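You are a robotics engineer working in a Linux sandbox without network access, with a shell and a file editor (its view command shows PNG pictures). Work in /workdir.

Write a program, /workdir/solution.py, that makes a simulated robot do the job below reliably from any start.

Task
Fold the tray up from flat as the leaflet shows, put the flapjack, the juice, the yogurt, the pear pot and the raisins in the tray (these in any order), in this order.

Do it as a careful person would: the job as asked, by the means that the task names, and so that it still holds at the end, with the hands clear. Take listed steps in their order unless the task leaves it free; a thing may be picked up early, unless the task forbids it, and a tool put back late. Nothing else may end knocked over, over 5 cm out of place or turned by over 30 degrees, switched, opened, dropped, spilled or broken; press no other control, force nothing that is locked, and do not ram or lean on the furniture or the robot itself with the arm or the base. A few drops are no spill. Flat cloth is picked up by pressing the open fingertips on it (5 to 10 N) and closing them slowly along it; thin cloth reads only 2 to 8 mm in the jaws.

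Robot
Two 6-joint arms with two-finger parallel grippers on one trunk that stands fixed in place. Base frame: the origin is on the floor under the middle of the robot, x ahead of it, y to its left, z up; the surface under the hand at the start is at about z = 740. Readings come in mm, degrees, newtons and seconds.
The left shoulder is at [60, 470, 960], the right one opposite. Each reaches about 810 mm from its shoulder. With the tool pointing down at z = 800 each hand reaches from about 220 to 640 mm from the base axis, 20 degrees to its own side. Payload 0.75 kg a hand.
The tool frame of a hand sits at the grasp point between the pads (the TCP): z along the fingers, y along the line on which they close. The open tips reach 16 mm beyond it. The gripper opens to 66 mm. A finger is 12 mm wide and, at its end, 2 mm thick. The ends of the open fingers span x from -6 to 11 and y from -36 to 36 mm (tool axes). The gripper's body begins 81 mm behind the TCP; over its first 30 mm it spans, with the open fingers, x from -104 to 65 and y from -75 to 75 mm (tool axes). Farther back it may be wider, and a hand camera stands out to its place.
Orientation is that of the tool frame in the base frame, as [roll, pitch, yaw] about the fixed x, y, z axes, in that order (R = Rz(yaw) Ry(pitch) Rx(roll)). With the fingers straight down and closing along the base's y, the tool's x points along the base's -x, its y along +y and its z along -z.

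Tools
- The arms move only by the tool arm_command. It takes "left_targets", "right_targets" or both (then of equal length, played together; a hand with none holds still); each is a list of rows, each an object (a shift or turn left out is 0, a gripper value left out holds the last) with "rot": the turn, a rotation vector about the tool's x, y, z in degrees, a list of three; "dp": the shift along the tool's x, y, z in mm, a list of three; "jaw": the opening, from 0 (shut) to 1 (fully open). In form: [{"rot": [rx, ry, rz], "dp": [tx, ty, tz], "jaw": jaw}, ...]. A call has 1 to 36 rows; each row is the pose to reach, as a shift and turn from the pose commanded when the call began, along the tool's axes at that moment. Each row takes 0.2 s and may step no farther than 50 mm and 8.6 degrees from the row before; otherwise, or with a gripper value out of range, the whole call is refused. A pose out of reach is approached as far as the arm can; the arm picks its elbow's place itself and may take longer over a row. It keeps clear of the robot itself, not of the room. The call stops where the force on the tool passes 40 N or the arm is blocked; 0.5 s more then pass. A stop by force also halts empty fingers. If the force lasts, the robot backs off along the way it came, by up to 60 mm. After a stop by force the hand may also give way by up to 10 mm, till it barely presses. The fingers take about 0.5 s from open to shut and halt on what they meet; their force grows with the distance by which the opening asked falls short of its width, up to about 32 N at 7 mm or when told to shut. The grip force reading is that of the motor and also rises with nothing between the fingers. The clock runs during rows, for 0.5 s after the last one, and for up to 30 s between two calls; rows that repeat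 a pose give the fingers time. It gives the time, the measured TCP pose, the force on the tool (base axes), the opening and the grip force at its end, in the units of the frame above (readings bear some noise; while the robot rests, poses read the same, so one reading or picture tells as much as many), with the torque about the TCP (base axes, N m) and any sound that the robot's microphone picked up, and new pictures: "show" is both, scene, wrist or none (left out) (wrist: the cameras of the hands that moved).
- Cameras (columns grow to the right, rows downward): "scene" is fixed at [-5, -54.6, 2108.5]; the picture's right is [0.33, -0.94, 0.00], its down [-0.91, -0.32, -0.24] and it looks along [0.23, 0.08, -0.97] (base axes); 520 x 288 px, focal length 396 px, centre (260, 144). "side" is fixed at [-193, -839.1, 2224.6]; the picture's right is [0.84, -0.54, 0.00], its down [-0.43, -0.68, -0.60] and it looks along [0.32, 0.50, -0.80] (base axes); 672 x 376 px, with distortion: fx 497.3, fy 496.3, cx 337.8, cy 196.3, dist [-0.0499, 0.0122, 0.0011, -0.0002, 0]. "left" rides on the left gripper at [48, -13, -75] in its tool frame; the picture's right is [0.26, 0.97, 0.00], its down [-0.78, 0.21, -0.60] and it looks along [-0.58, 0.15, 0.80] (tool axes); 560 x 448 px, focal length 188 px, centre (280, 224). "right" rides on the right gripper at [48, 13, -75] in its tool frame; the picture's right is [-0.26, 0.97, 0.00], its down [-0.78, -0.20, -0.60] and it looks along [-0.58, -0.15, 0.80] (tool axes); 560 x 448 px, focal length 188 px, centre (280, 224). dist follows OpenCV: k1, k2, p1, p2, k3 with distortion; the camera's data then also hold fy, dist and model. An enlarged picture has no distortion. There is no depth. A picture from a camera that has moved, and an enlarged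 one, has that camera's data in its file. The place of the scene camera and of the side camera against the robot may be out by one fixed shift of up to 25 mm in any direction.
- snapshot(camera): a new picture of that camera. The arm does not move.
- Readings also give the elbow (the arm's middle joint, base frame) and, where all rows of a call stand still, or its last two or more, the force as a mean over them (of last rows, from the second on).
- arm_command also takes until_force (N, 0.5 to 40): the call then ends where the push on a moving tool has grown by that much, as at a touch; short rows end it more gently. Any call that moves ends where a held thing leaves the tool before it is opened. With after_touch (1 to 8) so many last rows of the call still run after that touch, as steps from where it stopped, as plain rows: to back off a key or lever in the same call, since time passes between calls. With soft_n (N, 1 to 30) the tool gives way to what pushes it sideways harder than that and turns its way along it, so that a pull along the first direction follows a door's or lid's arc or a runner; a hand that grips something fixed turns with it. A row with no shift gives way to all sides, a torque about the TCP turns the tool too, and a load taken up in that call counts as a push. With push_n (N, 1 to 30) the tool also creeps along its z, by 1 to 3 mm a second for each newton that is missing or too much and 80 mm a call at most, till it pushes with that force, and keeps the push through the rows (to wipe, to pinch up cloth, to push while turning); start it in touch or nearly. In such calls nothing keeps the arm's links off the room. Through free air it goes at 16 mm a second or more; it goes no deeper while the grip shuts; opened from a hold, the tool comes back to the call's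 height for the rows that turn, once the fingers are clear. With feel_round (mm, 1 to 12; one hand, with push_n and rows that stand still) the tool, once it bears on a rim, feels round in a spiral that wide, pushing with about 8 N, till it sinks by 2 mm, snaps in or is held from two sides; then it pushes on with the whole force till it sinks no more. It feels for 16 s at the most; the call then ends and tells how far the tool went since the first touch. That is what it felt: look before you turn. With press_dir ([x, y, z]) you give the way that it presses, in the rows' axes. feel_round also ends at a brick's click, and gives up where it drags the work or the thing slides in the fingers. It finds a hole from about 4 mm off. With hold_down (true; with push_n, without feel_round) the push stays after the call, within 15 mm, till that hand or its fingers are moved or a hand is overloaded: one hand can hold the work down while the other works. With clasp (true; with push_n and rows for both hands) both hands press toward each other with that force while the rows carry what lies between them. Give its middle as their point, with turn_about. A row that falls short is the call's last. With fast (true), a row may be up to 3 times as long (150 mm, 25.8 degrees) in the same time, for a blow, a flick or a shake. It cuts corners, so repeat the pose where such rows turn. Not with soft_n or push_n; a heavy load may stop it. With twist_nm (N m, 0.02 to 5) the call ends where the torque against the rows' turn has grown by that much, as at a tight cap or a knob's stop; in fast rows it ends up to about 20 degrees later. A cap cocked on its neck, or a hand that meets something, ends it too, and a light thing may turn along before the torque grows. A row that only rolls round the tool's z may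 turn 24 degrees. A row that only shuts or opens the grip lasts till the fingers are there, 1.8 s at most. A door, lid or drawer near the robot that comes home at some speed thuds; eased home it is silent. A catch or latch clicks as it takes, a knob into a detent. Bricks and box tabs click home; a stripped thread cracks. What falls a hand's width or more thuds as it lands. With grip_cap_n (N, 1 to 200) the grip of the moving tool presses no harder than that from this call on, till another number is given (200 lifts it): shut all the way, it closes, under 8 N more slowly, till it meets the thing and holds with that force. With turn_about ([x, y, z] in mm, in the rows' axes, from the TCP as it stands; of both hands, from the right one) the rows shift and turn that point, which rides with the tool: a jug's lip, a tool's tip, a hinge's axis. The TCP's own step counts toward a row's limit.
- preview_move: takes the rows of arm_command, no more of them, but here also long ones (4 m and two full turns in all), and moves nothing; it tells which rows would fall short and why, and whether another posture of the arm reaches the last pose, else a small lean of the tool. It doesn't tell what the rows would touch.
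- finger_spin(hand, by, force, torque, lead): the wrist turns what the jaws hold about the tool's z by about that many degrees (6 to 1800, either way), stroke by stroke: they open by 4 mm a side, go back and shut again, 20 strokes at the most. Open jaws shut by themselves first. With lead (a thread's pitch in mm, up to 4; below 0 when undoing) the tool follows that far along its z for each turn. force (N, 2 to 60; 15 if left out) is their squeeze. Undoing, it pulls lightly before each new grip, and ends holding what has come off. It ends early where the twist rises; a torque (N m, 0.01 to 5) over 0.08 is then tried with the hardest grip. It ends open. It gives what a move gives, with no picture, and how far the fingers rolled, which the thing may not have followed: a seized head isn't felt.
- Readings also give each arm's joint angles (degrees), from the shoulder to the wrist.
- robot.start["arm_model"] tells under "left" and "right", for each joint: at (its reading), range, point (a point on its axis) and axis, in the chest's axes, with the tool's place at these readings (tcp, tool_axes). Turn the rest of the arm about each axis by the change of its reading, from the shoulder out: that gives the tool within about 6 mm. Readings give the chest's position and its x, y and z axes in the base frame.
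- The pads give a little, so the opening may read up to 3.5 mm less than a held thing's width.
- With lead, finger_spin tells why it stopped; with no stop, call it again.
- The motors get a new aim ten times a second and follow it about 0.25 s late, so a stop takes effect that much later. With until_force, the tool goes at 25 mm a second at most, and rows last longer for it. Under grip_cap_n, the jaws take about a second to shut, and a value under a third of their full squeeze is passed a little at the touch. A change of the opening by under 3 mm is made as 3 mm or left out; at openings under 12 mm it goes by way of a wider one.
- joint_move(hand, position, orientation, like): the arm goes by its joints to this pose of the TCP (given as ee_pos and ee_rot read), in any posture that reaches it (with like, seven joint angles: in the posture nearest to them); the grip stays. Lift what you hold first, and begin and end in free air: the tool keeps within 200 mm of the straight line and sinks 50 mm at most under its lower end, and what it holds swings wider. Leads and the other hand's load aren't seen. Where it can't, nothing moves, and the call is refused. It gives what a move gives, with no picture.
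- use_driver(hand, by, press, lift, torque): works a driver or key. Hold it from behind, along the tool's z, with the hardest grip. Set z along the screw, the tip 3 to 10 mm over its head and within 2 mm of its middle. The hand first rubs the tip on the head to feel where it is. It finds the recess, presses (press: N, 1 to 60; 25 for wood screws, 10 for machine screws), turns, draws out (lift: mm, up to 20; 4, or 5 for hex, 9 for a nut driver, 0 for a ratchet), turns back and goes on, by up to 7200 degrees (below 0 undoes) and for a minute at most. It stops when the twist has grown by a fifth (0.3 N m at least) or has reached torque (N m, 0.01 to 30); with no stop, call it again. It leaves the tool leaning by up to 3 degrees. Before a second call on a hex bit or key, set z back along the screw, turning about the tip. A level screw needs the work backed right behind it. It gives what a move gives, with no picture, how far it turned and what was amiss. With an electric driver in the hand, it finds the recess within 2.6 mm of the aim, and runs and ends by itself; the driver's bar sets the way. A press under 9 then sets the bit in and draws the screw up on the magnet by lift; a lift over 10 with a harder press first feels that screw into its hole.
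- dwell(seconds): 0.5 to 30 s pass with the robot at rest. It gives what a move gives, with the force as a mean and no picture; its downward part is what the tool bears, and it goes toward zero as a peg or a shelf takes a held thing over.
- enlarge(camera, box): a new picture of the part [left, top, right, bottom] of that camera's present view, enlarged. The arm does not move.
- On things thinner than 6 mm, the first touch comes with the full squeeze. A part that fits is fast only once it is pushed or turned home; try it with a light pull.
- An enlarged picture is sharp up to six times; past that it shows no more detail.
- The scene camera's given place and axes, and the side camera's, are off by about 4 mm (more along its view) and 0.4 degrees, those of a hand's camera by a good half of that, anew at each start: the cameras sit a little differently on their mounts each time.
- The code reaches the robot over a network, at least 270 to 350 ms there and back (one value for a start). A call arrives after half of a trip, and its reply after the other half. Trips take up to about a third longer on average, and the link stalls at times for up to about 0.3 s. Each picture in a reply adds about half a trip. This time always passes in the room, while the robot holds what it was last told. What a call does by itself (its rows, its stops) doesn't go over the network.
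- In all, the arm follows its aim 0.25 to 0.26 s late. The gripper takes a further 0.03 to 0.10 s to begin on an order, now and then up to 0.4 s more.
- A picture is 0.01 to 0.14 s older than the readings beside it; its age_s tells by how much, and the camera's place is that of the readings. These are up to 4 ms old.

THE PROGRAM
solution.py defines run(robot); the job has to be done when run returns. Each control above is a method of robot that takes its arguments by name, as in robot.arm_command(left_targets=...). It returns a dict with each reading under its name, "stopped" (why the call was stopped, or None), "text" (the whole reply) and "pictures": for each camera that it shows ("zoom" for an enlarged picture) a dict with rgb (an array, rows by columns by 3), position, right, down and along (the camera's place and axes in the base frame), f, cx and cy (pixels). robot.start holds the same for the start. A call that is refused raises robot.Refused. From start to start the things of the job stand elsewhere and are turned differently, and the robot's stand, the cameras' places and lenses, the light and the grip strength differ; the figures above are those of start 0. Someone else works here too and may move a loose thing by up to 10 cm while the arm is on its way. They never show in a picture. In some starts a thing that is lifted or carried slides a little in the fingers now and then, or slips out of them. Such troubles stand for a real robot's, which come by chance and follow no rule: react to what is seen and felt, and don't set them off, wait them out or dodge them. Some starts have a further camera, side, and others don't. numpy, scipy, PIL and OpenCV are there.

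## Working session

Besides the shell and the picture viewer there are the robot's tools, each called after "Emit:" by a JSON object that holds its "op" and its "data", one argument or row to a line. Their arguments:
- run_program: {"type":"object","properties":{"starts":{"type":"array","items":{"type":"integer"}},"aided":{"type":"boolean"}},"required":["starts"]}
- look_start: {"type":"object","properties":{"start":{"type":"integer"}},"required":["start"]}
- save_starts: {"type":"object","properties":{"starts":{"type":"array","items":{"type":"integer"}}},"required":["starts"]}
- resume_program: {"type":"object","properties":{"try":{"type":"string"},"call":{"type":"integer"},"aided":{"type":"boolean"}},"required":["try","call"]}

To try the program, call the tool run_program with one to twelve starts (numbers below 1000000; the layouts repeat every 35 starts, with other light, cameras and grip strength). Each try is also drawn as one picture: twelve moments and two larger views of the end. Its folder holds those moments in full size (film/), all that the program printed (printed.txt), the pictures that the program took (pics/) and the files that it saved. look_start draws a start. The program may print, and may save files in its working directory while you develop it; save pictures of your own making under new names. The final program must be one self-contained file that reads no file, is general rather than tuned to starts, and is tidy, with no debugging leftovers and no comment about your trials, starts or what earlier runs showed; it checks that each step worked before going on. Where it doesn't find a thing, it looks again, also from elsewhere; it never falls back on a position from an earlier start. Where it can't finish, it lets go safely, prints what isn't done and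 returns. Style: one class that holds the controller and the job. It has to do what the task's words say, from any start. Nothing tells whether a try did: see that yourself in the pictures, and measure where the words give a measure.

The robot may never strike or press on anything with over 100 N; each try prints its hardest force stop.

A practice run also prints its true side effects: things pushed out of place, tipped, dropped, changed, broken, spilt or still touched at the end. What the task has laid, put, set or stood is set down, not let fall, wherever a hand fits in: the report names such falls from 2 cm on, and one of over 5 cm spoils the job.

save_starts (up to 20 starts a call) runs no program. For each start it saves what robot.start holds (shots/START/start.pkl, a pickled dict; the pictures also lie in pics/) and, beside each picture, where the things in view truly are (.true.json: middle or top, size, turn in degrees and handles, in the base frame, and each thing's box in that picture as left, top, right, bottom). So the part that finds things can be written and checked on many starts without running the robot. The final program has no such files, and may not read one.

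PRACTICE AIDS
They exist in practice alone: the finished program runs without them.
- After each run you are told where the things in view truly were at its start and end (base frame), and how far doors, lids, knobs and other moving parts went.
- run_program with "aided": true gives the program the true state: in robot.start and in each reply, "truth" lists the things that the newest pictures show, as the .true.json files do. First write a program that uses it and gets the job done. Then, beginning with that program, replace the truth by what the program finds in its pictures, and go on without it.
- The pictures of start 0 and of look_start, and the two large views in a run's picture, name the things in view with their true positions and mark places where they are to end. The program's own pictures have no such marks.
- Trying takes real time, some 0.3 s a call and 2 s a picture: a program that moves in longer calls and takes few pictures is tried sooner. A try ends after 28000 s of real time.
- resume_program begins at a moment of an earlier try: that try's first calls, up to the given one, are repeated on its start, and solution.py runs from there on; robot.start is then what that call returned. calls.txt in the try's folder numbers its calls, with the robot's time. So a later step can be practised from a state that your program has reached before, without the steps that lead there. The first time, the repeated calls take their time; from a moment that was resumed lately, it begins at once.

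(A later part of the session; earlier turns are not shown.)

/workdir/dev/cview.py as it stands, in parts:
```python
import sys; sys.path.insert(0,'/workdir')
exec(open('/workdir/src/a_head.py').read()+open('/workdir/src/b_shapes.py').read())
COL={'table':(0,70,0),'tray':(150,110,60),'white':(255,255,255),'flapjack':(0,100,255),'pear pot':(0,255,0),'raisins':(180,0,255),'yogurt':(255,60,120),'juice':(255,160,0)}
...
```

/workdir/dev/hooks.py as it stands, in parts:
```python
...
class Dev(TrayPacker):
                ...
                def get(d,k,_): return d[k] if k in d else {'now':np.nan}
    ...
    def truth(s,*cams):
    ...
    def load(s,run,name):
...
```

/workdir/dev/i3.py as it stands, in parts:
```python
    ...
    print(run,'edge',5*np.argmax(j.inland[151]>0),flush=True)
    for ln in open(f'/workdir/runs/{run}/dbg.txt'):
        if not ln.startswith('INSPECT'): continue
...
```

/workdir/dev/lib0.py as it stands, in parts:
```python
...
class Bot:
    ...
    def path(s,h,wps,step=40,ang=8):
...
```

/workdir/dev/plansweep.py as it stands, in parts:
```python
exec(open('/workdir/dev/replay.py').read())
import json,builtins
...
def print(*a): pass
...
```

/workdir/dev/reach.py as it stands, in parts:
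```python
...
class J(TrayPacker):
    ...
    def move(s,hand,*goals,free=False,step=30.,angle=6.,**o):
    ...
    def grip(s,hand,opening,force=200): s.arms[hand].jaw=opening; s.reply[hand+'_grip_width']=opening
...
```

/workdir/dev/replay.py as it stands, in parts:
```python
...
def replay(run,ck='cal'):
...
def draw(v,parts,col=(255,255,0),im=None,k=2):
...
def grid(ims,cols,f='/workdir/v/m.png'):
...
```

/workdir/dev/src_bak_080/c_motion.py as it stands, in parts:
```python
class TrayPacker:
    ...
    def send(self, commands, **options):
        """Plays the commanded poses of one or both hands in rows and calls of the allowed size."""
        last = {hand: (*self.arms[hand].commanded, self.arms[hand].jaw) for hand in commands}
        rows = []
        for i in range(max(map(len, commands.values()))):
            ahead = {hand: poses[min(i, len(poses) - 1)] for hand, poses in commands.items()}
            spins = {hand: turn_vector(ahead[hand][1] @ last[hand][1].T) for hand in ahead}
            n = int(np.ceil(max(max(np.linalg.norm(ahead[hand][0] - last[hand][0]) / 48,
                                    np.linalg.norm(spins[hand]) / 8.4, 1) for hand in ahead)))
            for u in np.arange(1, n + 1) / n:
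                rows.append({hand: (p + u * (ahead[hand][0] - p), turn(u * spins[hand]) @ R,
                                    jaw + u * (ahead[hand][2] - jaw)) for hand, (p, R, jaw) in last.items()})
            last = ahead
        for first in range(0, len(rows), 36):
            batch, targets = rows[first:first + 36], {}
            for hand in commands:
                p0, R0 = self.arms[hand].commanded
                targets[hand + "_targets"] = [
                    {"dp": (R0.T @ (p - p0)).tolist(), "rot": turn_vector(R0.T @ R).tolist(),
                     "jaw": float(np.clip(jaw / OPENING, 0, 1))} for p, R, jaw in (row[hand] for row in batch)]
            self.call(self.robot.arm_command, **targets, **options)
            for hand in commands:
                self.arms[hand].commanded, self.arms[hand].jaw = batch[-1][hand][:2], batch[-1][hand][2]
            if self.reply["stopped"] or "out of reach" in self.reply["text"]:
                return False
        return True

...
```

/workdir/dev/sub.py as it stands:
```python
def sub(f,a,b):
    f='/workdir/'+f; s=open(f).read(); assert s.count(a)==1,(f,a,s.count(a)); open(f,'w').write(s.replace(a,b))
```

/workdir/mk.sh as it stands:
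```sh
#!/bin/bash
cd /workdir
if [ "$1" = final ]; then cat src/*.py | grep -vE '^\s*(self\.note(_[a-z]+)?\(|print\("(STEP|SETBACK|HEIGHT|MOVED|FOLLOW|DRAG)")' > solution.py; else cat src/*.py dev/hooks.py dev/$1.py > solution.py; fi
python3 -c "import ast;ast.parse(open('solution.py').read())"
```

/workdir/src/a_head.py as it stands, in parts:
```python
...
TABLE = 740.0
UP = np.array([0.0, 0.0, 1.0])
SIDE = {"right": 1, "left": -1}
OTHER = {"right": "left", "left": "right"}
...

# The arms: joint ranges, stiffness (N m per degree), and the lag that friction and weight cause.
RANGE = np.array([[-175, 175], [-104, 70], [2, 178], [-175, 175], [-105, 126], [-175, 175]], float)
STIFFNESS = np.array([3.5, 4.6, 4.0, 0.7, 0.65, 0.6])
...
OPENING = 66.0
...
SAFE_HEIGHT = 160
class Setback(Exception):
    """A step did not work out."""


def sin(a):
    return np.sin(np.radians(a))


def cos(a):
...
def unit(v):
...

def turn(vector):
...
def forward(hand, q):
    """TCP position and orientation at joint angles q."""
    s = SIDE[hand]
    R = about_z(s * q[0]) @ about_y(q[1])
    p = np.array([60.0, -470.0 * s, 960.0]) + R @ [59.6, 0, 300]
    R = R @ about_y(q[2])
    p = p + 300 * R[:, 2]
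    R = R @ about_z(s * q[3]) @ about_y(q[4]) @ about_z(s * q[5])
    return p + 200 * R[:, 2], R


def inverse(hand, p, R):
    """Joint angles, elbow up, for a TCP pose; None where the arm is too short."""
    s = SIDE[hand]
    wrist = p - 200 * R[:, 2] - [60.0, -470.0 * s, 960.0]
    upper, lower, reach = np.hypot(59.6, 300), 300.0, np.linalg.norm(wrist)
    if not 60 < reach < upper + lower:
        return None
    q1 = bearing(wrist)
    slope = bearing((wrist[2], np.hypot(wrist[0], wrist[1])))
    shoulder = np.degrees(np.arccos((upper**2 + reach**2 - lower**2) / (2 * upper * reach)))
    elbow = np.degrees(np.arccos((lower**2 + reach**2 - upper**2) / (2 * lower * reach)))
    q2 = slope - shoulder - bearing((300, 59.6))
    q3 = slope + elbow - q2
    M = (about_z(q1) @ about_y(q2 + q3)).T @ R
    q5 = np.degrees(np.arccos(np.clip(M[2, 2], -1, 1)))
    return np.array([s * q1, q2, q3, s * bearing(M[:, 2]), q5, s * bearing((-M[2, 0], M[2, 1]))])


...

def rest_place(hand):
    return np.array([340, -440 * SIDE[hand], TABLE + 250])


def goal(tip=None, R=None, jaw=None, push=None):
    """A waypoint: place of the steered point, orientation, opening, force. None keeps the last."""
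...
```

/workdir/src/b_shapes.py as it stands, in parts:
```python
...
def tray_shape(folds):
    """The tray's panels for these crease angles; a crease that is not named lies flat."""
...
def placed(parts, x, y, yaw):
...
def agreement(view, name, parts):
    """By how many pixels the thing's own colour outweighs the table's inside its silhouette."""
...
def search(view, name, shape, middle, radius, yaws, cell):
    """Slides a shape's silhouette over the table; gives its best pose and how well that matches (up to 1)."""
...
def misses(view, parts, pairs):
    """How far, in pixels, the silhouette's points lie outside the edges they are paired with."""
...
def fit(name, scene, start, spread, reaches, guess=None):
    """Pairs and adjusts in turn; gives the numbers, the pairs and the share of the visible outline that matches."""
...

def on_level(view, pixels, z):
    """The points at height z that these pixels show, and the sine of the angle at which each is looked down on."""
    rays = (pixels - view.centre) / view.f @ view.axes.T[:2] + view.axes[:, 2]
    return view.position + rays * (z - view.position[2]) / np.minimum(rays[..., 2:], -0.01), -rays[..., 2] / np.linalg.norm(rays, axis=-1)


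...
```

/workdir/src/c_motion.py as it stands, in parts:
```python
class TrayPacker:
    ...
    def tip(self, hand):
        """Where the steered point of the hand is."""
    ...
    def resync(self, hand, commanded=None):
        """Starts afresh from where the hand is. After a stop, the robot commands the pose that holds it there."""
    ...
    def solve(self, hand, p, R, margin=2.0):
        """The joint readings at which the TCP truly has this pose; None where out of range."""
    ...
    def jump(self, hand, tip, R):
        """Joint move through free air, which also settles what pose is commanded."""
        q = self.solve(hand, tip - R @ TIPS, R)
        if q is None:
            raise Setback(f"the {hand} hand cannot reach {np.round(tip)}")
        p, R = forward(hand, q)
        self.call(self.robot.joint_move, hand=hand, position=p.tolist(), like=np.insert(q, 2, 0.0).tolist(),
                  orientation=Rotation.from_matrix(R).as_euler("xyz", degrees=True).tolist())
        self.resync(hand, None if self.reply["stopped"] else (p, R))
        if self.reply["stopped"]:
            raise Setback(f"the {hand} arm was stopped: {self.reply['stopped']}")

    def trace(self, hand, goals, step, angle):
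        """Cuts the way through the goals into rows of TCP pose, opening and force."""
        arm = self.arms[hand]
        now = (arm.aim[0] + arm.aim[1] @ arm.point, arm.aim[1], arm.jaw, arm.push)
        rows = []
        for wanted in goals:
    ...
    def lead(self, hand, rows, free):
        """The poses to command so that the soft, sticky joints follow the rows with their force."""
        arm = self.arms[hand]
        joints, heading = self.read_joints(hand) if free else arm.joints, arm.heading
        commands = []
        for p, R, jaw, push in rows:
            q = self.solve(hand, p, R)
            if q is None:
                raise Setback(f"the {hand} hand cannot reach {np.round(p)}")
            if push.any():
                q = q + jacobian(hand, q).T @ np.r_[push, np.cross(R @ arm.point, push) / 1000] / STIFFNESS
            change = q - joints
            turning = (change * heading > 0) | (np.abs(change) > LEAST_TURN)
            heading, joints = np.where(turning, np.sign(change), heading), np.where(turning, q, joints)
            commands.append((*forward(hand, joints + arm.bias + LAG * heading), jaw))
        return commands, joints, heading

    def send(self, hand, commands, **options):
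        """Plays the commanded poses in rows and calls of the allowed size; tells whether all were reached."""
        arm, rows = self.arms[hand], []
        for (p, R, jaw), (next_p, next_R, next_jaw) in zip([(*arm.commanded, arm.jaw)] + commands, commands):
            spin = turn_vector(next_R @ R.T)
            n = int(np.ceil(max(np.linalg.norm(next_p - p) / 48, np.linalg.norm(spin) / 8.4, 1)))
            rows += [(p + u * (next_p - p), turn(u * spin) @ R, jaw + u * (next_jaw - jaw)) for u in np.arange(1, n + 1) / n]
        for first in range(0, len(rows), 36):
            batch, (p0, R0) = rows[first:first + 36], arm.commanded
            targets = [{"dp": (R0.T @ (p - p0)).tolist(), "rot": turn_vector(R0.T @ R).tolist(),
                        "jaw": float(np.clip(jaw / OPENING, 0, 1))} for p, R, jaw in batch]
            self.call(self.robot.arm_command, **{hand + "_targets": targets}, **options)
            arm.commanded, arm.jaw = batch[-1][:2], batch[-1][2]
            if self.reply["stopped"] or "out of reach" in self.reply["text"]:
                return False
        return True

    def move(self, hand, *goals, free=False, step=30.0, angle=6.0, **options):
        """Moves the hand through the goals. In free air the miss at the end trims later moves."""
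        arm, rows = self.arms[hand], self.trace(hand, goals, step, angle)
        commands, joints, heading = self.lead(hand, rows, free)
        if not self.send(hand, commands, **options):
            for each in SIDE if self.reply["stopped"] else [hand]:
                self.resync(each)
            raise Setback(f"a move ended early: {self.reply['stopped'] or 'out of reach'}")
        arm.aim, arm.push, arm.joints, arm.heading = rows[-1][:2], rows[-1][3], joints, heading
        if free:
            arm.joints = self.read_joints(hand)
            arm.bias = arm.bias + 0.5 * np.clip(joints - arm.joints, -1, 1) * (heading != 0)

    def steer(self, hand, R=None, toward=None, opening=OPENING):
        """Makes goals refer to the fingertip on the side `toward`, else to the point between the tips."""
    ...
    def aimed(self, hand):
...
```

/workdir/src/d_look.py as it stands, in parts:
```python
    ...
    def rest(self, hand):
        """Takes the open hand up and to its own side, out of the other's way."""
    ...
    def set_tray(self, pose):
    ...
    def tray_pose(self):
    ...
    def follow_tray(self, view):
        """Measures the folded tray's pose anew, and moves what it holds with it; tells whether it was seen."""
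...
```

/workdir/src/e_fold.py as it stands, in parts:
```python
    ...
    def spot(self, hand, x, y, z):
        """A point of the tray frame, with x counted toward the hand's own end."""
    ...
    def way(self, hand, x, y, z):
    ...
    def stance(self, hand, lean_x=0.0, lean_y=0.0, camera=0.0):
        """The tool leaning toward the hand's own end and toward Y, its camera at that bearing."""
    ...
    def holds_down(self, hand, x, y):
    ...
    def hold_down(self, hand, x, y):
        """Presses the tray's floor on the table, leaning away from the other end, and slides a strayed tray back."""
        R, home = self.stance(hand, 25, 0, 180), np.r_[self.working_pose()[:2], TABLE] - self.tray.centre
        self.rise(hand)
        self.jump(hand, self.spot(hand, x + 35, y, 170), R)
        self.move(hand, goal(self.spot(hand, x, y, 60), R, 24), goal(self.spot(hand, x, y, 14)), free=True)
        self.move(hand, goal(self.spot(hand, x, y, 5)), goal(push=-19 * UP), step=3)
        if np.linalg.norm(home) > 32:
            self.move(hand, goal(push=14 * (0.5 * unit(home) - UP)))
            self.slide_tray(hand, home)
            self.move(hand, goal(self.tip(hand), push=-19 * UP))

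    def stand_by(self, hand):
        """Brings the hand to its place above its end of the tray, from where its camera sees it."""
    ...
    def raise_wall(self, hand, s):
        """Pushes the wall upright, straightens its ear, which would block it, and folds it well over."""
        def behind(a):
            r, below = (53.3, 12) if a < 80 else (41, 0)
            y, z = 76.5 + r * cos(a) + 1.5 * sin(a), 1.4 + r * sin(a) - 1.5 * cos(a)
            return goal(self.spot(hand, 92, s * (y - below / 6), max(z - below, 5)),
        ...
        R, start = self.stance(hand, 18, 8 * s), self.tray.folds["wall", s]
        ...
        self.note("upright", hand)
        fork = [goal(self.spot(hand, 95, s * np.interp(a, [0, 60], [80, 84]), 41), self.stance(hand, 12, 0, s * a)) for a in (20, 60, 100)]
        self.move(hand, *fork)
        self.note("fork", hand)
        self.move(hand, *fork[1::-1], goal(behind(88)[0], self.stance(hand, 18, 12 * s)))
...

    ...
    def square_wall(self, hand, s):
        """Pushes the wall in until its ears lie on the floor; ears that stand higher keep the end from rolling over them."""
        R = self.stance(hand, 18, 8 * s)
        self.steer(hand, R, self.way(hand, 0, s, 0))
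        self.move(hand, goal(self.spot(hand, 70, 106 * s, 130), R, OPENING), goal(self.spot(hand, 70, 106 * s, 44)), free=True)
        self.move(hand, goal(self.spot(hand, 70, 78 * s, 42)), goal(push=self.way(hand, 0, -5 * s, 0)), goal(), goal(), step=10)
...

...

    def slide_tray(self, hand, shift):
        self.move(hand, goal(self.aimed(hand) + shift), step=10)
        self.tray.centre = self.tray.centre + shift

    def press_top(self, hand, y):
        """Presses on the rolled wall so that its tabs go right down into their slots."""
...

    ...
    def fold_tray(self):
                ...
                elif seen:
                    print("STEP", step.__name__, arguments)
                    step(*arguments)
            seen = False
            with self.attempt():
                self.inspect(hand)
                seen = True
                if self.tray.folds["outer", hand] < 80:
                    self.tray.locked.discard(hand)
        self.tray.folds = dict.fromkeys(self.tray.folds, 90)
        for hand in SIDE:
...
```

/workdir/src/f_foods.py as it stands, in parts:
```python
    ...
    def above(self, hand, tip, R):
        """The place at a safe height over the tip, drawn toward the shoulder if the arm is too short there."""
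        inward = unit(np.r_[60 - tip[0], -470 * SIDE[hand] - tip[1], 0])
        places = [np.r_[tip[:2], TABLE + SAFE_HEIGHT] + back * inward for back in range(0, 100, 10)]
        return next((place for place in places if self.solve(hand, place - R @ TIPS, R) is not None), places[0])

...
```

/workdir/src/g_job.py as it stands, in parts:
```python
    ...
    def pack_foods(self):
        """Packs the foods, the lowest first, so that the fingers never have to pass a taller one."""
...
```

```bash
cd /workdir && cat > /tmp/ed.py <<'EOF'
import sys,re
sys.path.insert(0,'/workdir/dev')
from sub import sub
sub('src/a_head.py','''    """A step did not work out."""

''','''    """A step did not work out."""


class OutOfReach(Setback):
    """A step needs a pose that the arm cannot take."""

''')
sub('src/a_head.py','''def rest_place(hand):''','''def toward_shoulder(hand, point):
    return unit(np.r_[(SHOULDER[hand] - point)[:2], 0])


def rest_place(hand):''')
sub('src/a_head.py','''# The arms: joint ranges, stiffness (N m per degree), and the lag that friction and weight cause.
''','''# The arms: shoulders, joint ranges, stiffness (N m per degree), and the lag that friction and weight cause.
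SHOULDER = {hand: np.array([60.0, -470.0 * s, 960.0]) for hand, s in SIDE.items()}
''')
sub('src/a_head.py','p = np.array([60.0, -470.0 * s, 960.0]) + R','p = SHOULDER[hand] + R')
sub('src/a_head.py','R[:, 2] - [60.0, -470.0 * s, 960.0]','R[:, 2] - SHOULDER[hand]')
sub('src/f_foods.py','''        inward = unit(np.r_[60 - tip[0], -470 * SIDE[hand] - tip[1], 0])
        places = [np.r_[tip[:2], TABLE + SAFE_HEIGHT] + back * inward for back''','''        places = [np.r_[tip[:2], TABLE + SAFE_HEIGHT] + back * toward_shoulder(hand, tip) for back''')
sub('src/c_motion.py','raise Setback(f"the {hand} hand cannot reach {np.round(tip)}")','raise OutOfReach(f"the {hand} hand cannot reach {np.round(tip)}")')
sub('src/c_motion.py','raise Setback(f"the {hand} hand cannot reach {np.round(p)}")','raise OutOfReach(f"the {hand} hand cannot reach {np.round(p)}")')
sub('src/c_motion.py','''            if self.reply["stopped"] or "out of reach" in self.reply["text"]:
                return False
        return True
''','''            if self.reply["stopped"]:
                for each in SIDE:
                    self.resync(each)
                raise Setback(f"a move ended early: {self.reply['stopped']}")
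            if "out of reach" in self.reply["text"]:
                self.resync(hand)
                raise OutOfReach(f"the {hand} hand has fallen short of its aim")
''')
sub('src/c_motion.py','''of the allowed size; tells whether all were reached."""''','''of the allowed size."""''')
sub('src/c_motion.py','''        if not self.send(hand, commands, **options):
            for each in SIDE if self.reply["stopped"] else [hand]:
                self.resync(each)
            raise Setback(f"a move ended early: {self.reply['stopped'] or 'out of reach'}")
''','''        self.send(hand, commands, **options)
''')
sub('src/e_fold.py','''            self.move(hand, goal(push=14 * (0.5 * unit(home) - UP)))
            self.slide_tray(hand, home)
            self.move(hand, goal(self.tip(hand), push=-19 * UP))
''','''            self.shove_tray(hand, home)

    def shove_tray(self, hand, shift):
        """Slides the tray by the fingertips that hold it down."""
        self.move(hand, goal(push=14 * (0.5 * unit(shift) - UP)))
        self.slide_tray(hand, shift)
        self.move(hand, goal(self.tip(hand), push=-19 * UP))

    def slide_tray(self, hand, shift):
        self.move(hand, goal(self.aimed(hand) + shift), step=10)
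        self.tray.centre = self.tray.centre + shift
''')
sub('src/e_fold.py','''    def slide_tray(self, hand, shift):
        self.move(hand, goal(self.aimed(hand) + shift), step=10)
        self.tray.centre = self.tray.centre + shift

    def press_top''','''    def press_top''')
sub('src/e_fold.py','''        fork = [goal(self.spot(hand, 95, s * np.interp(a, [0, 60], [80, 84]), 41), self.stance(hand, 12, 0, s * a)) for a in (20, 60, 100)]
        self.move(hand, *fork)
''','''        fork = [(self.spot(hand, 95, s * np.interp(a, [0, 60], [80, 84]), 41), self.stance(hand, 12, 0, s * a)) for a in (20, 60, 88, 100)]
        fork = [goal(tip, rolled) for tip, rolled in fork if self.solve(hand, tip - rolled @ self.arms[hand].point, rolled) is not None]
        self.move(hand, *fork)
''')
sub('src/e_fold.py','''        R = self.stance(hand, 18, 8 * s)
        self.steer(hand, R, self.way(hand, 0, s, 0))
        self.move(hand, goal(self.spot(hand, 70''','''        R = self.stance(hand, 18, 5 * s - 3)
        self.steer(hand, R, self.way(hand, 0, s, 0))
        self.move(hand, goal(self.spot(hand, 70''')
sub('src/e_fold.py','''                    print("STEP", step.__name__, arguments)
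                    step(*arguments)
''','''                    print("STEP", step.__name__, arguments)
                    try:
                        step(*arguments)
                    except OutOfReach:
                        self.stand_by(hand)
                        if self.holds_down(OTHER[hand], *place):
                            self.shove_tray(OTHER[hand], 15 * toward_shoulder(hand, self.tray.centre))
                        raise
''')
EOF
python3 /tmp/ed.py && python3 dev/reach.py; cat > /tmp/v.py <<'EOF'
import sys; sys.path.insert(0,'/workdir/dev')
from replay import *
j,V,T=replay('082_start134','541')
ims=[]
for v in V:
    if v.n in(552,553,554,569,570):
        old=j.tray_pose(); sh=tray_shape(j.tray.folds)
        x,p,q=fit("tray", lambda x: [(v, placed(sh, *x))], old, np.array([10, 10, 3]), (14, 8, 4, 3))
        print(v.n,old,x,q,agreement(v,'tray',placed(sh,*old)),agreement(v,'tray',placed(sh,*x)),v.truth.get('tray'))
        im=draw(v,placed(sh,*old)); ims.append(draw(v,placed(sh,*x),(255,0,255),im))
        ims.append(cv2.resize(np.uint8(np.dstack([v.masks['tray'],v.masks['table'],1-v.open])*255),None,fx=2,fy=2))
grid(ims[:2],2)
EOF
python3 /tmp/v.py
```

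```text
[(398, -45, -90), (398, -45, -97), (398, -45, -83), (415, -45, -90), (398, -65, -90), (398, -25, -90), (360, -45, -90), (360, -65, -97), (360, -25, -83)]
reach ('lift_ear1', 'peel', 'right', 980) [21. 32. 10.  8. 34.  7. 48. 74. 23.] self.move(hand, *arc)
joint ('lift_ear1', 'peel', 'right', 980) [ 7. 11.  2.  1. 11.  1. 15. 21.  8.] self.move(hand, *arc)
reach ('lift_ear1', 'peel', 'right', 981) [21. 32. 10.  8. 34.  7. 48. 74. 23.] self.move(hand, goal(push=np.zeros(3)), goal(self.aimed(hand) + 20 * o
joint ('lift_ear1', 'peel', 'right', 981) [ 7. 11.  2.  1. 11.  1. 15. 21.  8.] self.move(hand, goal(push=np.zeros(3)), goal(self.aimed(hand) + 20 * o
reach ('lift_ear1', 'rise', 'right', 1366) [19. 32.  6.  6. 31.  6. 46. 72. 20.] self.move(hand, goal(push=np.zeros(3)), goal(tip + min(60, TABLE + SAF
joint ('raise_wall1', 'raise_wall', 'right', 1016) [ 8. 15.  2.  8.  6. 11.  9. 13.  6.] self.move(hand, *fork)
reach ('closel', 'square_wall', 'left', 1056) [28. 10. 46. 16. 15. 41. 55. 23. 87.] self.move(hand, goal(self.spot(hand, 70, 106 * s, 130), R, OPENING), g
joint ('closel', 'square_wall', 'left', 1056) [15.  9. 19. 11. 11. 18. 21. 13. 28.] self.move(hand, goal(self.spot(hand, 70, 106 * s, 130), R, OPENING), g
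reach ('closel', 'rise', 'left', 1366) [15.  3. 28.  4. 15. 15. 38. 26. 51.] self.move(hand, goal(push=np.zeros(3)), goal(tip + min(60, TABLE + SAF
reach ('closer', 'rise', 'right', 1366) [15. 28.  3.  4. 15. 15. 38. 51. 26.] self.move(hand, goal(push=np.zeros(3)), goal(tip + min(60, TABLE + SAF
553 [392.8 -41.1 -92.7] [414.4 -41.4 -92.5] 0.6703703703703704 44143.89825025058 38868.69855216003 {'name': 'tray', 'centre': [390.0, -36.0, 741.0], 'size': [226.0, 153.0, 3.0], 'yaw': -93.0, 'tilt': 0, 'foot_top_z': [740.0, 743.0]}
570 [392.8 -41.1 -92.7] [393.3 -42.2 -92.8] 0.8426966292134831 7089.617879071346 7138.752435990682 {'name': 'tray', 'centre': [390.0, -36.0, 741.0], 'size': [226.0, 153.0, 3.0], 'yaw': -93.0, 'tilt': 0, 'foot_top_z': [740.0, 743.0]}
```

View /workdir/v/m.png

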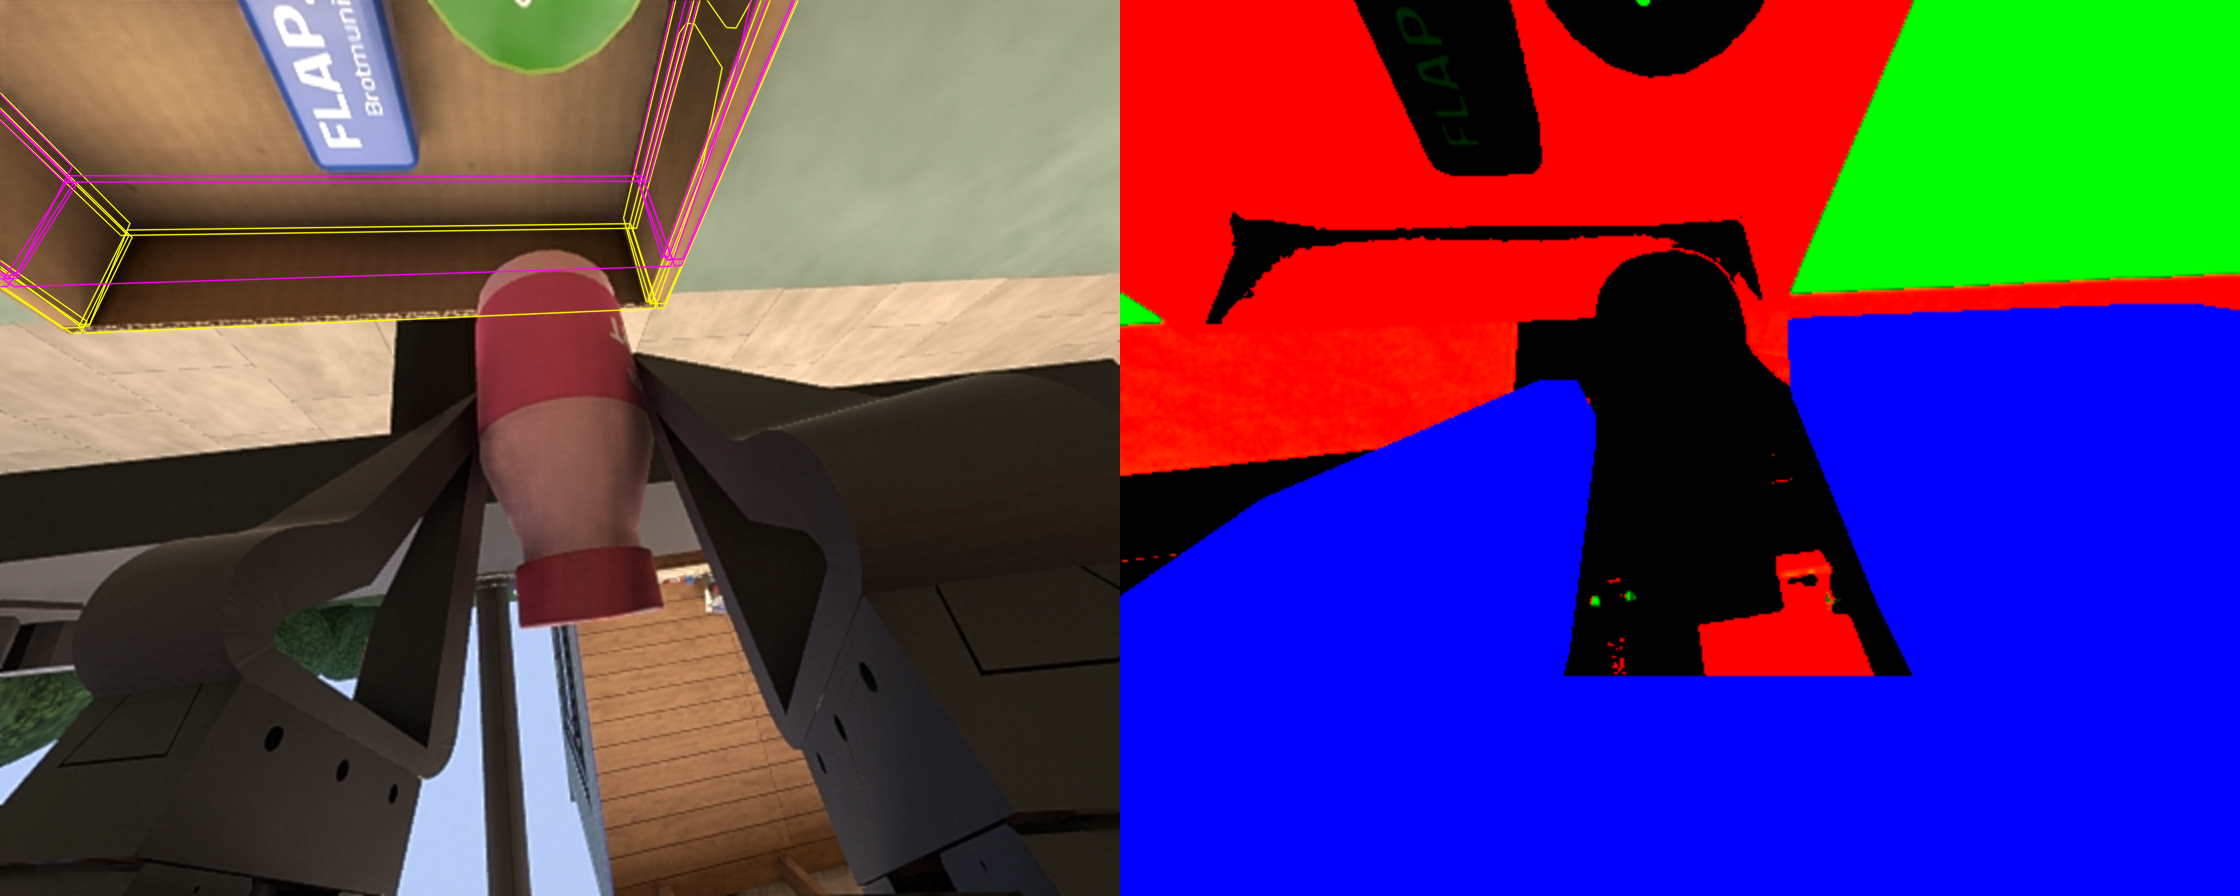

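```bash
cd /workdir && cat > /tmp/ed.py <<'EOF'
import sys,re
sys.path.insert(0,'/workdir/dev')
from sub import sub
sub('src/d_look.py','''            return False
        held = [(food''','''            return False
        pose = old + measurable(view, shape, pose, pairs[0]) @ (pose - old)
        held = [(food''')
sub('src/b_shapes.py','''def on_level(view''','''def measurable(view, shape, pose, pairs):
    """The projection of changes of the pose onto those that the paired edges can show."""
    here, *moved = (misses(view, placed(shape, *(pose + step)), pairs) for step in np.eye(4, 3, -1))
    slopes = (np.array(moved) - here).T
    return np.linalg.pinv(slopes, 0.15) @ slopes


def on_level(view''')
EOF
python3 /tmp/ed.py; cat > /tmp/v.py <<'EOF'
import sys,re,os; sys.path.insert(0,'/workdir/dev')
import replay as RP
from replay import *
RP.print=lambda *a:None
om=RP.measurable
def m(view,shape,pose,pairs):
    here, *moved = (misses(view, placed(shape, *(pose + step)), pairs) for step in np.eye(4, 3, -1))
    sv=np.linalg.svd(np.array(moved)-here)[1]; m.sv=np.int32(100*sv/sv[0]); m.raw=pose.copy(); return om(view,shape,pose,pairs)
RP.measurable=m
for run in ['082_start134','082_start132','080_start60','080_start47','080_start55','080_start57']:
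    j,V,T=replay(run,'folded'); txt=open(f'/workdir/runs/{run}/dbg.txt').read(); n0=int(re.search(r'checkpoint folded call (\d+)',txt).group(1))
    held=[int(x) for x in re.findall(r'(\d+) held ',txt) if int(x)>n0]; V=[v for v in V if v.n>n0]
    j.follow_tray(V[0]); base=j.tray_pose(); print(run,base,m.sv)
    for h in held:
        v=next(v for v in V if v.n>h); j.set_tray(base); j.arms[v.camera].jaw=0; m.sv=m.raw=None
        ok=j.follow_tray(v); print('  ',v.n,ok,m.sv,m.raw-base if ok else '',j.tray_pose()-base)
EOF
python3 /tmp/v.py
```

```text
082_start134 [393.4 -40.3 -92.6] [100  88  72]
   504 True [100  42  18] [-0.2 -0.   0.1] [-0.2 -0.   0.1]
   519 True [100  48  22] [-0.6 -0.7 -0. ] [-0.6 -0.7 -0. ]
   535 False None  [0. 0. 0.]
   553 False None  [0. 0. 0.]
   570 True [100  36  17] [-0.  -1.9 -0.1] [-0.  -1.9 -0.1]
   588 True [100  56   0] [ 0.5 -0.  -0.1] [ 0.5 -0.  -0.1]
082_start132 [386.6 -43.4 -91. ] [100  72  64]
   525 True [100  52  28] [ 1.2 -0.   0.4] [ 1.2 -0.   0.4]
   541 True [100  56  36] [-1.4 -1.7 -0.2] [-1.4 -1.7 -0.2]
   556 True [100  59   9] [-0.7 -0.6 -0.1] [-0.7  0.  -0.1]
   575 True [100  49  33] [-0.6 -0.7  0.1] [-0.6 -0.7  0.1]
   594 True [100  52   0] [-2.9  0.   0.1] [-2.9  0.   0.1]
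080_start60 [399.6 -26.8 -89.2] [100  83  69]
   477 True [100  63  41] [-0.8 -0.1  0. ] [-0.8 -0.1  0. ]
   493 True [100  46  23] [0.5 1.2 0.1] [0.5 1.2 0.1]
   528 False None  [0. 0. 0.]
   543 True [100  55   0] [ 1.2  0.  -0.5] [ 1.2  0.  -0.5]
   562 True [100  77  51] [-0.2  0.1 -0. ] [-0.2  0.1 -0. ]
   578 True [100  63  42] [ 0.3  1.7 -0.1] [ 0.3  1.7 -0.1]
080_start47 [400.3 -38.2 -84.7] [100  69  69]
   473 True [100  58  37] [-0.4 -0.3  0.1] [-0.4 -0.3  0.1]
   488 True [100  52  33] [ 0.1 -0.  -0.2] [ 0.1 -0.  -0.2]
   503 True [100  58  13] [-0.6 -0.4 -0.1] [ 0.  -0.3 -0.1]
   519 True [100  66  57] [ 0.7 -0.4 -0. ] [ 0.7 -0.4 -0. ]
   536 True [100  63  42] [-0.4  0.   0. ] [-0.4  0.   0. ]
080_start55 [389.8 -39.4 -90.2] [100  72  64]
   489 True [100  56  34] [-0.4 -0.   0.1] [-0.4 -0.   0.1]
   504 True [100  51  31] [-0.2  0.3 -0. ] [-0.2  0.3 -0. ]
   519 True [100  60   9] [ 1.1  0.1 -0.1] [ 1.1 -0.  -0.1]
   535 True [100  76  45] [-0.3 -0.2  0. ] [-0.3 -0.2  0. ]
   552 True [100  55   0] [ 0.4 -0.   0.1] [ 0.4 -0.   0.1]
080_start57 [396.8 -31.2 -94.6] [100  88  72]
   461 True [100  55  33] [ 0.7 -1.   0.2] [ 0.7 -1.   0.2]
   477 True [100  48  23] [-1.1 -1.8  0.1] [-1.1 -1.8  0.1]
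   491 True [100  79  29] [-1.2 -3.  -0. ] [-1.2 -3.  -0. ]
   507 True [100  62  43] [-1.5 -1.8 -0.1] [-1.5 -1.8 -0.1]
   525 True [100  63  24] [-1.2 -0.7 -0.1] [-1.2 -0.7 -0.1]
```

```bash
cd /workdir && cat > /tmp/v.py <<'EOF'
import sys; sys.path.insert(0,'/workdir/dev')
from replay import *
j,V,T=replay('082_start134','541'); v=next(v for v in V if v.n==553); old=j.tray_pose()
for d in [(0,0,0),(1,0,0),(-1,1,0),(2,-1,.3),(0,-2,0)]:
    j.set_tray(old+d); print(j.follow_tray(v), j.tray_pose())
EOF
python3 /tmp/v.py | grep -v FOLLOW; grep "checkpoint" runs/082_start13*/dbg.txt runs/080_start55/dbg.txt runs/080_start57/dbg.txt; cat dev/k7.py
```

```text
False [392.8 -41.1 -92.7]
False [393.8 -41.1 -92.7]
False [391.8 -40.1 -92.7]
False [394.8 -42.1 -92.4]
False [392.8 -43.1 -92.7]
runs/082_start132/dbg.txt:== checkpoint survey call 56
runs/082_start132/dbg.txt:== checkpoint slid call 174
runs/082_start132/dbg.txt:== checkpoint folded call 510
runs/082_start134/dbg.txt:== checkpoint survey call 47
runs/082_start134/dbg.txt:== checkpoint slid call 137
runs/082_start134/dbg.txt:== checkpoint folded call 484
runs/080_start55/dbg.txt:== checkpoint survey call 56
runs/080_start55/dbg.txt:== checkpoint slid call 149
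runs/080_start55/dbg.txt:== checkpoint folded call 474
runs/080_start57/dbg.txt:== checkpoint survey call 46
runs/080_start57/dbg.txt:== checkpoint slid call 120
runs/080_start57/dbg.txt:== checkpoint folded call 447
def raise_end(self, hand):
    def around(pivot, r, a):
        return goal(self.spot(hand, pivot + r * cos(a), 0, 1.4 + r * sin(a)))
    R = self.stance(hand, 27, 0, -90)
    self.steer(hand, R, self.way(hand, 1, 0, 0))
    self.move(hand, goal(self.spot(hand, 238, 0, 70), R, OPENING), goal(self.spot(hand, 238, 0, 12)), free=True)
    self.move(hand, goal(self.spot(hand, 234, 0, 5)), goal(self.spot(hand, 220, 0, 5)), step=8)
    self.note("under", hand)
    self.move(hand, *(around(170, r, a) for r, a in zip(np.linspace(48, 36, 10), np.linspace(12, 100, 10))))
    self.note("curled", hand)
    self.move(hand, around(170, 30, 60), around(170, 18, 25), step=10)
    self.note("low", hand)
    for x,z in ((182,2),(174,1),(168,1),(162,1),(156,3),(153,10),(152,19)):
        self.move(hand, goal(self.spot(hand,x,0,z)), step=4); self.note(str(x),hand)
        if x in(168,162): self.robot.snapshot(camera=hand)
    self.move(hand, *(around(115, 41, a) for a in np.linspace(32, 96, 9)))
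    self.note("end up", hand)
def exp(j):
    j.load('074_start35','462'); j.full=True
    raise_end(j,'right')
```

```bash
cd /workdir && cat >> /tmp/v.py <<'EOF'
sh=tray_shape(j.tray.folds)
x,p,q=fit("tray", lambda x: [(v, placed(sh, *x))], old, np.array([10, 10, 3]), (14, 8, 4, 3)); print(x,q,old+measurable(v,sh,x,p[0])@(x-old))
EOF
python3 /tmp/v.py | tail -3
cat > dev/k8.py <<'EOF'
class Slippy(Dev):
    """Lets each food fall once on its way."""
    def note_plan(s,name,plan): super().note_plan(name,plan); s.now=name
    def move(s,hand,*goals,**o):
        if o.get('step')==20 and sys._getframe(1).f_code.co_name=='carry' and s.now not in s.fell:
            s.fell.add(s.now); n=max(3,int(len(goals)*s.frac)); g=goals[:n]
            super().move(hand,*g,goal(g[-1][0]+s.extra*UP,turn([8,14,0])@g[-1][1]),**o); s.grip(hand,OPENING); s.grip(hand,0,8); print('DROPPED',s.now)
            for h in SIDE: s.resync(h)
            raise Setback('slipped')
        return super().move(hand,*goals,**o)
def exp(j):
    j.__class__=Slippy; j.load(RUN,'folded'); j.fell=set(); j.frac=.35; j.extra=40
    j.pack_foods()
    for h in SIDE: j.rest(h)
    print('END',j.packed,j.trouble,j.reply['t'])
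RUN='082_start132'
EOF
./mk.sh k8
```

```text
FOLLOW right [392.8 -43.1 -92.7] [(array([411.7, -41.3, -92.7]), 0.61, 136), (array([303.3, -36.1, -92.4]), 0.12, 36)] 39616 46600
False [392.8 -43.1 -92.7]
[414.4 -41.4 -92.5] 0.6703703703703704 [392.8 -40.5 -92.9]
```

Emit:
{"op": "resume_program", "data": {
  "try": "082_start132",
  "call": 510,
  "aided": true
}}

```text
start 132: the program ran to its end; ended at 1446 s after 228 calls; force stops 1, the hardest at 40 N; side effects: tg drink was dropped, not set down; yogurt was let fall 8 cm into its place; picture: runs/083_start132/film.png
truly, at the start (base frame, mm): tray middle [409.0, -243.0, 741.0], turned -57.0 degrees; flapjack middle [380.0, -602.0, 751.0], turned 102.0 degrees; tray inside top [413.0, -241.0, 743.0], turned -57.0 degrees; juice middle [230.0, 170.0, 792.0], turned -96.0 degrees; yogurt middle [260.0, -460.0, 783.0], turned -173.0 degrees; pear pot middle [370.0, -457.0, 764.0], turned 58.0 degrees; raisins middle [356.0, 271.0, 776.0], turned 121.0 degrees; tray left inner wall middle [301.0, -75.0, 741.0], turned to 0.0 degrees (shut 90.0, open 0.0); tray left wall top middle [317.0, -100.0, 741.0], turned to 0.0 degrees (shut 90.0, open 0.0); tray left outer wall middle [333.0, -125.0, 741.0], turned to 0.0 degrees (shut 90.0, open 0.0); tray front wall middle [323.0, -299.0, 741.0], turned to 0.0 degrees (shut 90.0, open 0.0); tray left back ear middle [416.0, -66.0, 741.0], turned to 0.0 degrees (shut 90.0, open 0.0); tray right front ear middle [402.0, -419.0, 741.0], turned to 0.0 degrees (shut 90.0, open 0.0); tray left front ear middle [245.0, -177.0, 741.0], turned to 0.0 degrees (shut 90.0, open 0.0); tray right outer wall middle [485.0, -360.0, 741.0], turned to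 0.0 degrees (shut 90.0, open 0.0); tray right wall top middle [501.0, -385.0, 741.0], turned to 0.0 degrees (shut 90.0, open 0.0)
truly, at the end (base frame, mm): tray middle [390.0, -41.0, 741.0], turned -91.0 degrees; flapjack middle [392.0, -43.0, 754.0], turned 179.0 degrees; tray inside top [394.0, -41.0, 743.0], turned -91.0 degrees; juice middle [361.0, 14.0, 795.0], turned 180.0 degrees; yogurt middle [232.0, -413.0, 761.0], turned -129.0 degrees; pear pot middle [415.0, -97.0, 767.0], turned 13.0 degrees; raisins middle [425.0, 14.0, 779.0], turned 180.0 degrees; tray right wall top middle [388.0, -151.0, 794.0], turned to 91.7 degrees (shut 90.0, open 0.0); tray right outer wall middle [388.0, -155.0, 768.0], turned to 89.5 degrees (shut 90.0, open 0.0); tray right front ear middle [346.0, -151.0, 767.0], turned to 89.6 degrees (shut 90.0, open 0.0); tray right inner wall middle [388.0, -148.0, 768.0], turned to 87.5 degrees (shut 90.0, open 0.0); tray right back ear middle [430.0, -152.0, 767.0], turned to 89.6 degrees (shut 90.0, open 0.0); tray left wall top middle [391.0, 69.0, 794.0], turned to 91.2 degrees (shut 90.0, open 0.0); tray left outer wall middle [391.0, 72.0, 768.0], turned to 89.5 degrees (shut 90.0, open 0.0); tray left front ear middle [349.0, 69.0, 767.0], turned to 89.6 degrees (shut 90.0, open 0.0); tray left inner wall middle [391.0, 65.0, 768.0], turned to 88.0 degrees (shut 90.0, open 0.0)
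truly, parts that move: tray left inner wall turns from 90 (shut) to 0 (open) degrees: 0 at the start, 0 to 109.3 on the way, 88 at the end; tray left wall top turns from 90 (shut) to 0 (open) degrees: 0 at the start, 0 to 98.5 on the way, 91.2 at the end; tray left outer wall turns from 90 (shut) to 0 (open) degrees: 0 at the start, 0 to 90.5 on the way, 89.5 at the end; tray front wall turns from 90 (shut) to 0 (open) degrees: 0 at the start, 0 to 152.8 on the way, 89.4 at the end; tray left back ear turns from 90 (shut) to 0 (open) degrees: 0 at the start, -43.5 to 139.7 on the way, 89.6 at the end; tray right front ear turns from 90 (shut) to 0 (open) degrees: 0 at the start, -52.1 to 141.5 on the way, 89.6 at the end; tray left front ear turns from 90 (shut) to 0 (open) degrees: 0 at the start, -27.5 to 138.6 on the way, 89.6 at the end; tray right outer wall turns from 90 (shut) to 0 (open) degrees: 0 at the start, 0 to 90.5 on the way, 89.5 at the end
```

```bash
cd /workdir && grep -v "FOLLOW\| low \| down " runs/083_start132/dbg.txt | cut -c1-200
```

```text
CARRY flapjack 513
PLAN flapjack right w 36 lean 0 gcost 4 cost 28 from [ 373.6 -605.   751. ] to [386.5 -43.5 753.8] spin 78 lift 25 85 t 1046.7
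522 held    err [-1.8 -0.6 -1.9] y 1.9 z 1.1 w 35.8 2.6
DROPPED flapjack
SETBACK slipped
CARRY flapjack 532
MOVED flapjack [ 373.6 -605.   751. ] [ 385.1 -459.5  751. ]
PLAN flapjack right w 36 lean 10 gcost 5 cost 28 from [ 386.7 -460.2  751. ] to [388.4 -43.3 753.8] spin 59 lift 25 85 t 1086.0
541 held    err [-1.3  0.6 -1.4] y 0.9 z 2.6 w 35.8 4.1
  seen flapjack [389.  -45.1 751. ] -1 1.0 0.97 true [392.0, -43.0, 754.0] 179.0 0
CARRY pear pot 550
PLAN pear pot right w 56 lean 0 gcost 4 cost 20 from [ 501.8 -599.5  764. ] to [417.8 -93.1 766.8] spin 0 lift 25 85 t 1118.3
559 held    err [-0.6  0.3 -1.4] y 0.3 z 24.6 w 51.0 4.4
DROPPED pear pot
SETBACK slipped
CARRY pear pot 568
MOVED pear pot [ 501.8 -599.5  764. ] [ 455. -443.  764.]
PLAN pear pot right w 56 lean 10 gcost 6 cost 20 from [ 454.1 -442.3  764. ] to [410.9 -99.6 766.8] spin -45 lift 25 85 t 1155.8
578 held    err [-0.5 -0.2 -1.2] y -0.2 z 24.6 w 51.1 9.8
  seen pear pot [ 412.2 -100.7  764. ] -3 1.0 0.94 true [415.0, -97.0, 767.0] 13.0 0
CARRY raisins 585
PLAN raisins left w 24 lean 10 gcost 8 cost 9 from [481.6 380.5 776. ] to [418.8  10.6 778.8] spin -34 lift 25 85 t 1184.4
593 held    err [ 0.8 -0.3 -0.4] y -0.5 z 42.3 w 23.6 6.7
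DROPPED raisins
SETBACK slipped
CARRY raisins 604
MOVED raisins [481.6 380.5 776. ] [402.6 301.8 752. ]
   !! 610 left hand out of reach, approached as far as the arm can: row 5 (row 5: the arm would meet the robot's body; short by 29.0 mm and 1.0 degrees)
SETBACK the left hand has fallen short of its aim
CARRY raisins 615
PLAN raisins left w 52 lean 50 gcost 53 cost 60 from [402.8 301.9 752. ] to [480. 380. 776.] spin 30 lift 35 35 t 1241.9
623 held    err [ 0.9 -3.7 -1.1] y 3.8 z 5.8 w 51.7 5.2
  seen raisins [480. 380. 776.] -42 1.0 0.85 true [485.0, 380.0, 776.0] 139.0 0
CARRY raisins 630
PLAN raisins left w 24 lean 10 gcost 8 cost 10 from [479.5 379.4 776. ] to [418.7  11.  778.8] spin 41 lift 25 85 t 1265.8
637 held    err [-1.2 -1.1 -1.6] y -1.6 z 40.2 w 23.5 8.1
  seen raisins [422.1  13.2 776. ] 0 1.0 0.97 true [425.0, 14.0, 779.0] 180.0 0
CARRY yogurt 645
PLAN yogurt right w 42 lean 0 gcost 3 cost 6 from [ 262.7 -580.   783. ] to [348.  -95.6 785.8] spin 0 lift 25 85 t 1296.6
655 held    err [ 0.3 -0.7 -0.4] y -0.7 z 30.6 w 40.6 4.4
DROPPED yogurt
SETBACK slipped
CARRY yogurt 665
MOVED yogurt [ 262.7 -580.   783. ] [ 226. -415.  761.]
SETBACK there is no safe way to move the yogurt
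CARRY yogurt 669
SETBACK there is no safe way to move the yogurt
CARRY yogurt 671
SETBACK there is no safe way to move the yogurt
CARRY juice 671
PLAN juice left w 38 lean 0 gcost 2 cost 3 from [341.9 416.4 792.5] to [356.6  11.9 795.3] spin -26 lift 25 85 t 1343.8
679 held    err [-1.2 -0.2 -1.6] y 1.1 z 70.4 w 37.3 7.3
DROPPED juice
SETBACK slipped
CARRY juice 690
MOVED juice [341.9 416.4 792.5] [320.6 339.7 792.5]
MOVED juice [320.6 339.7 792.5] [319.  336.5 792.5]
PLAN juice left w 38 lean 10 gcost 9 cost 14 from [319.6 335.2 792.5] to [356.7  11.8 795.3] spin -110 lift 25 85 t 1398.2
709 held    err [ 0.  -0.2 -1.2] y 0.0 z 70.6 w 37.2 6.9
  seen juice [358.6  13.6 792.5] -1 1.0 0.83 true [361.0, 14.0, 795.0] 180.0 0
CARRY yogurt 720
SETBACK there is no safe way to move the yogurt
CARRY yogurt 722
SETBACK there is no safe way to move the yogurt
CARRY yogurt 724
SETBACK there is no safe way to move the yogurt
CARRY yogurt 726
SETBACK there is no safe way to move the yogurt
CARRY yogurt 728
SETBACK there is no safe way to move the yogurt
CARRY yogurt 730
SETBACK there is no safe way to move the yogurt
CARRY yogurt 732
SETBACK there is no safe way to move the yogurt
CARRY yogurt 734
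SETBACK there is no safe way to move the yogurt
END {'raisins', 'pear pot', 'flapjack', 'juice'} there is no safe way to move the yogurt 1445.6
```

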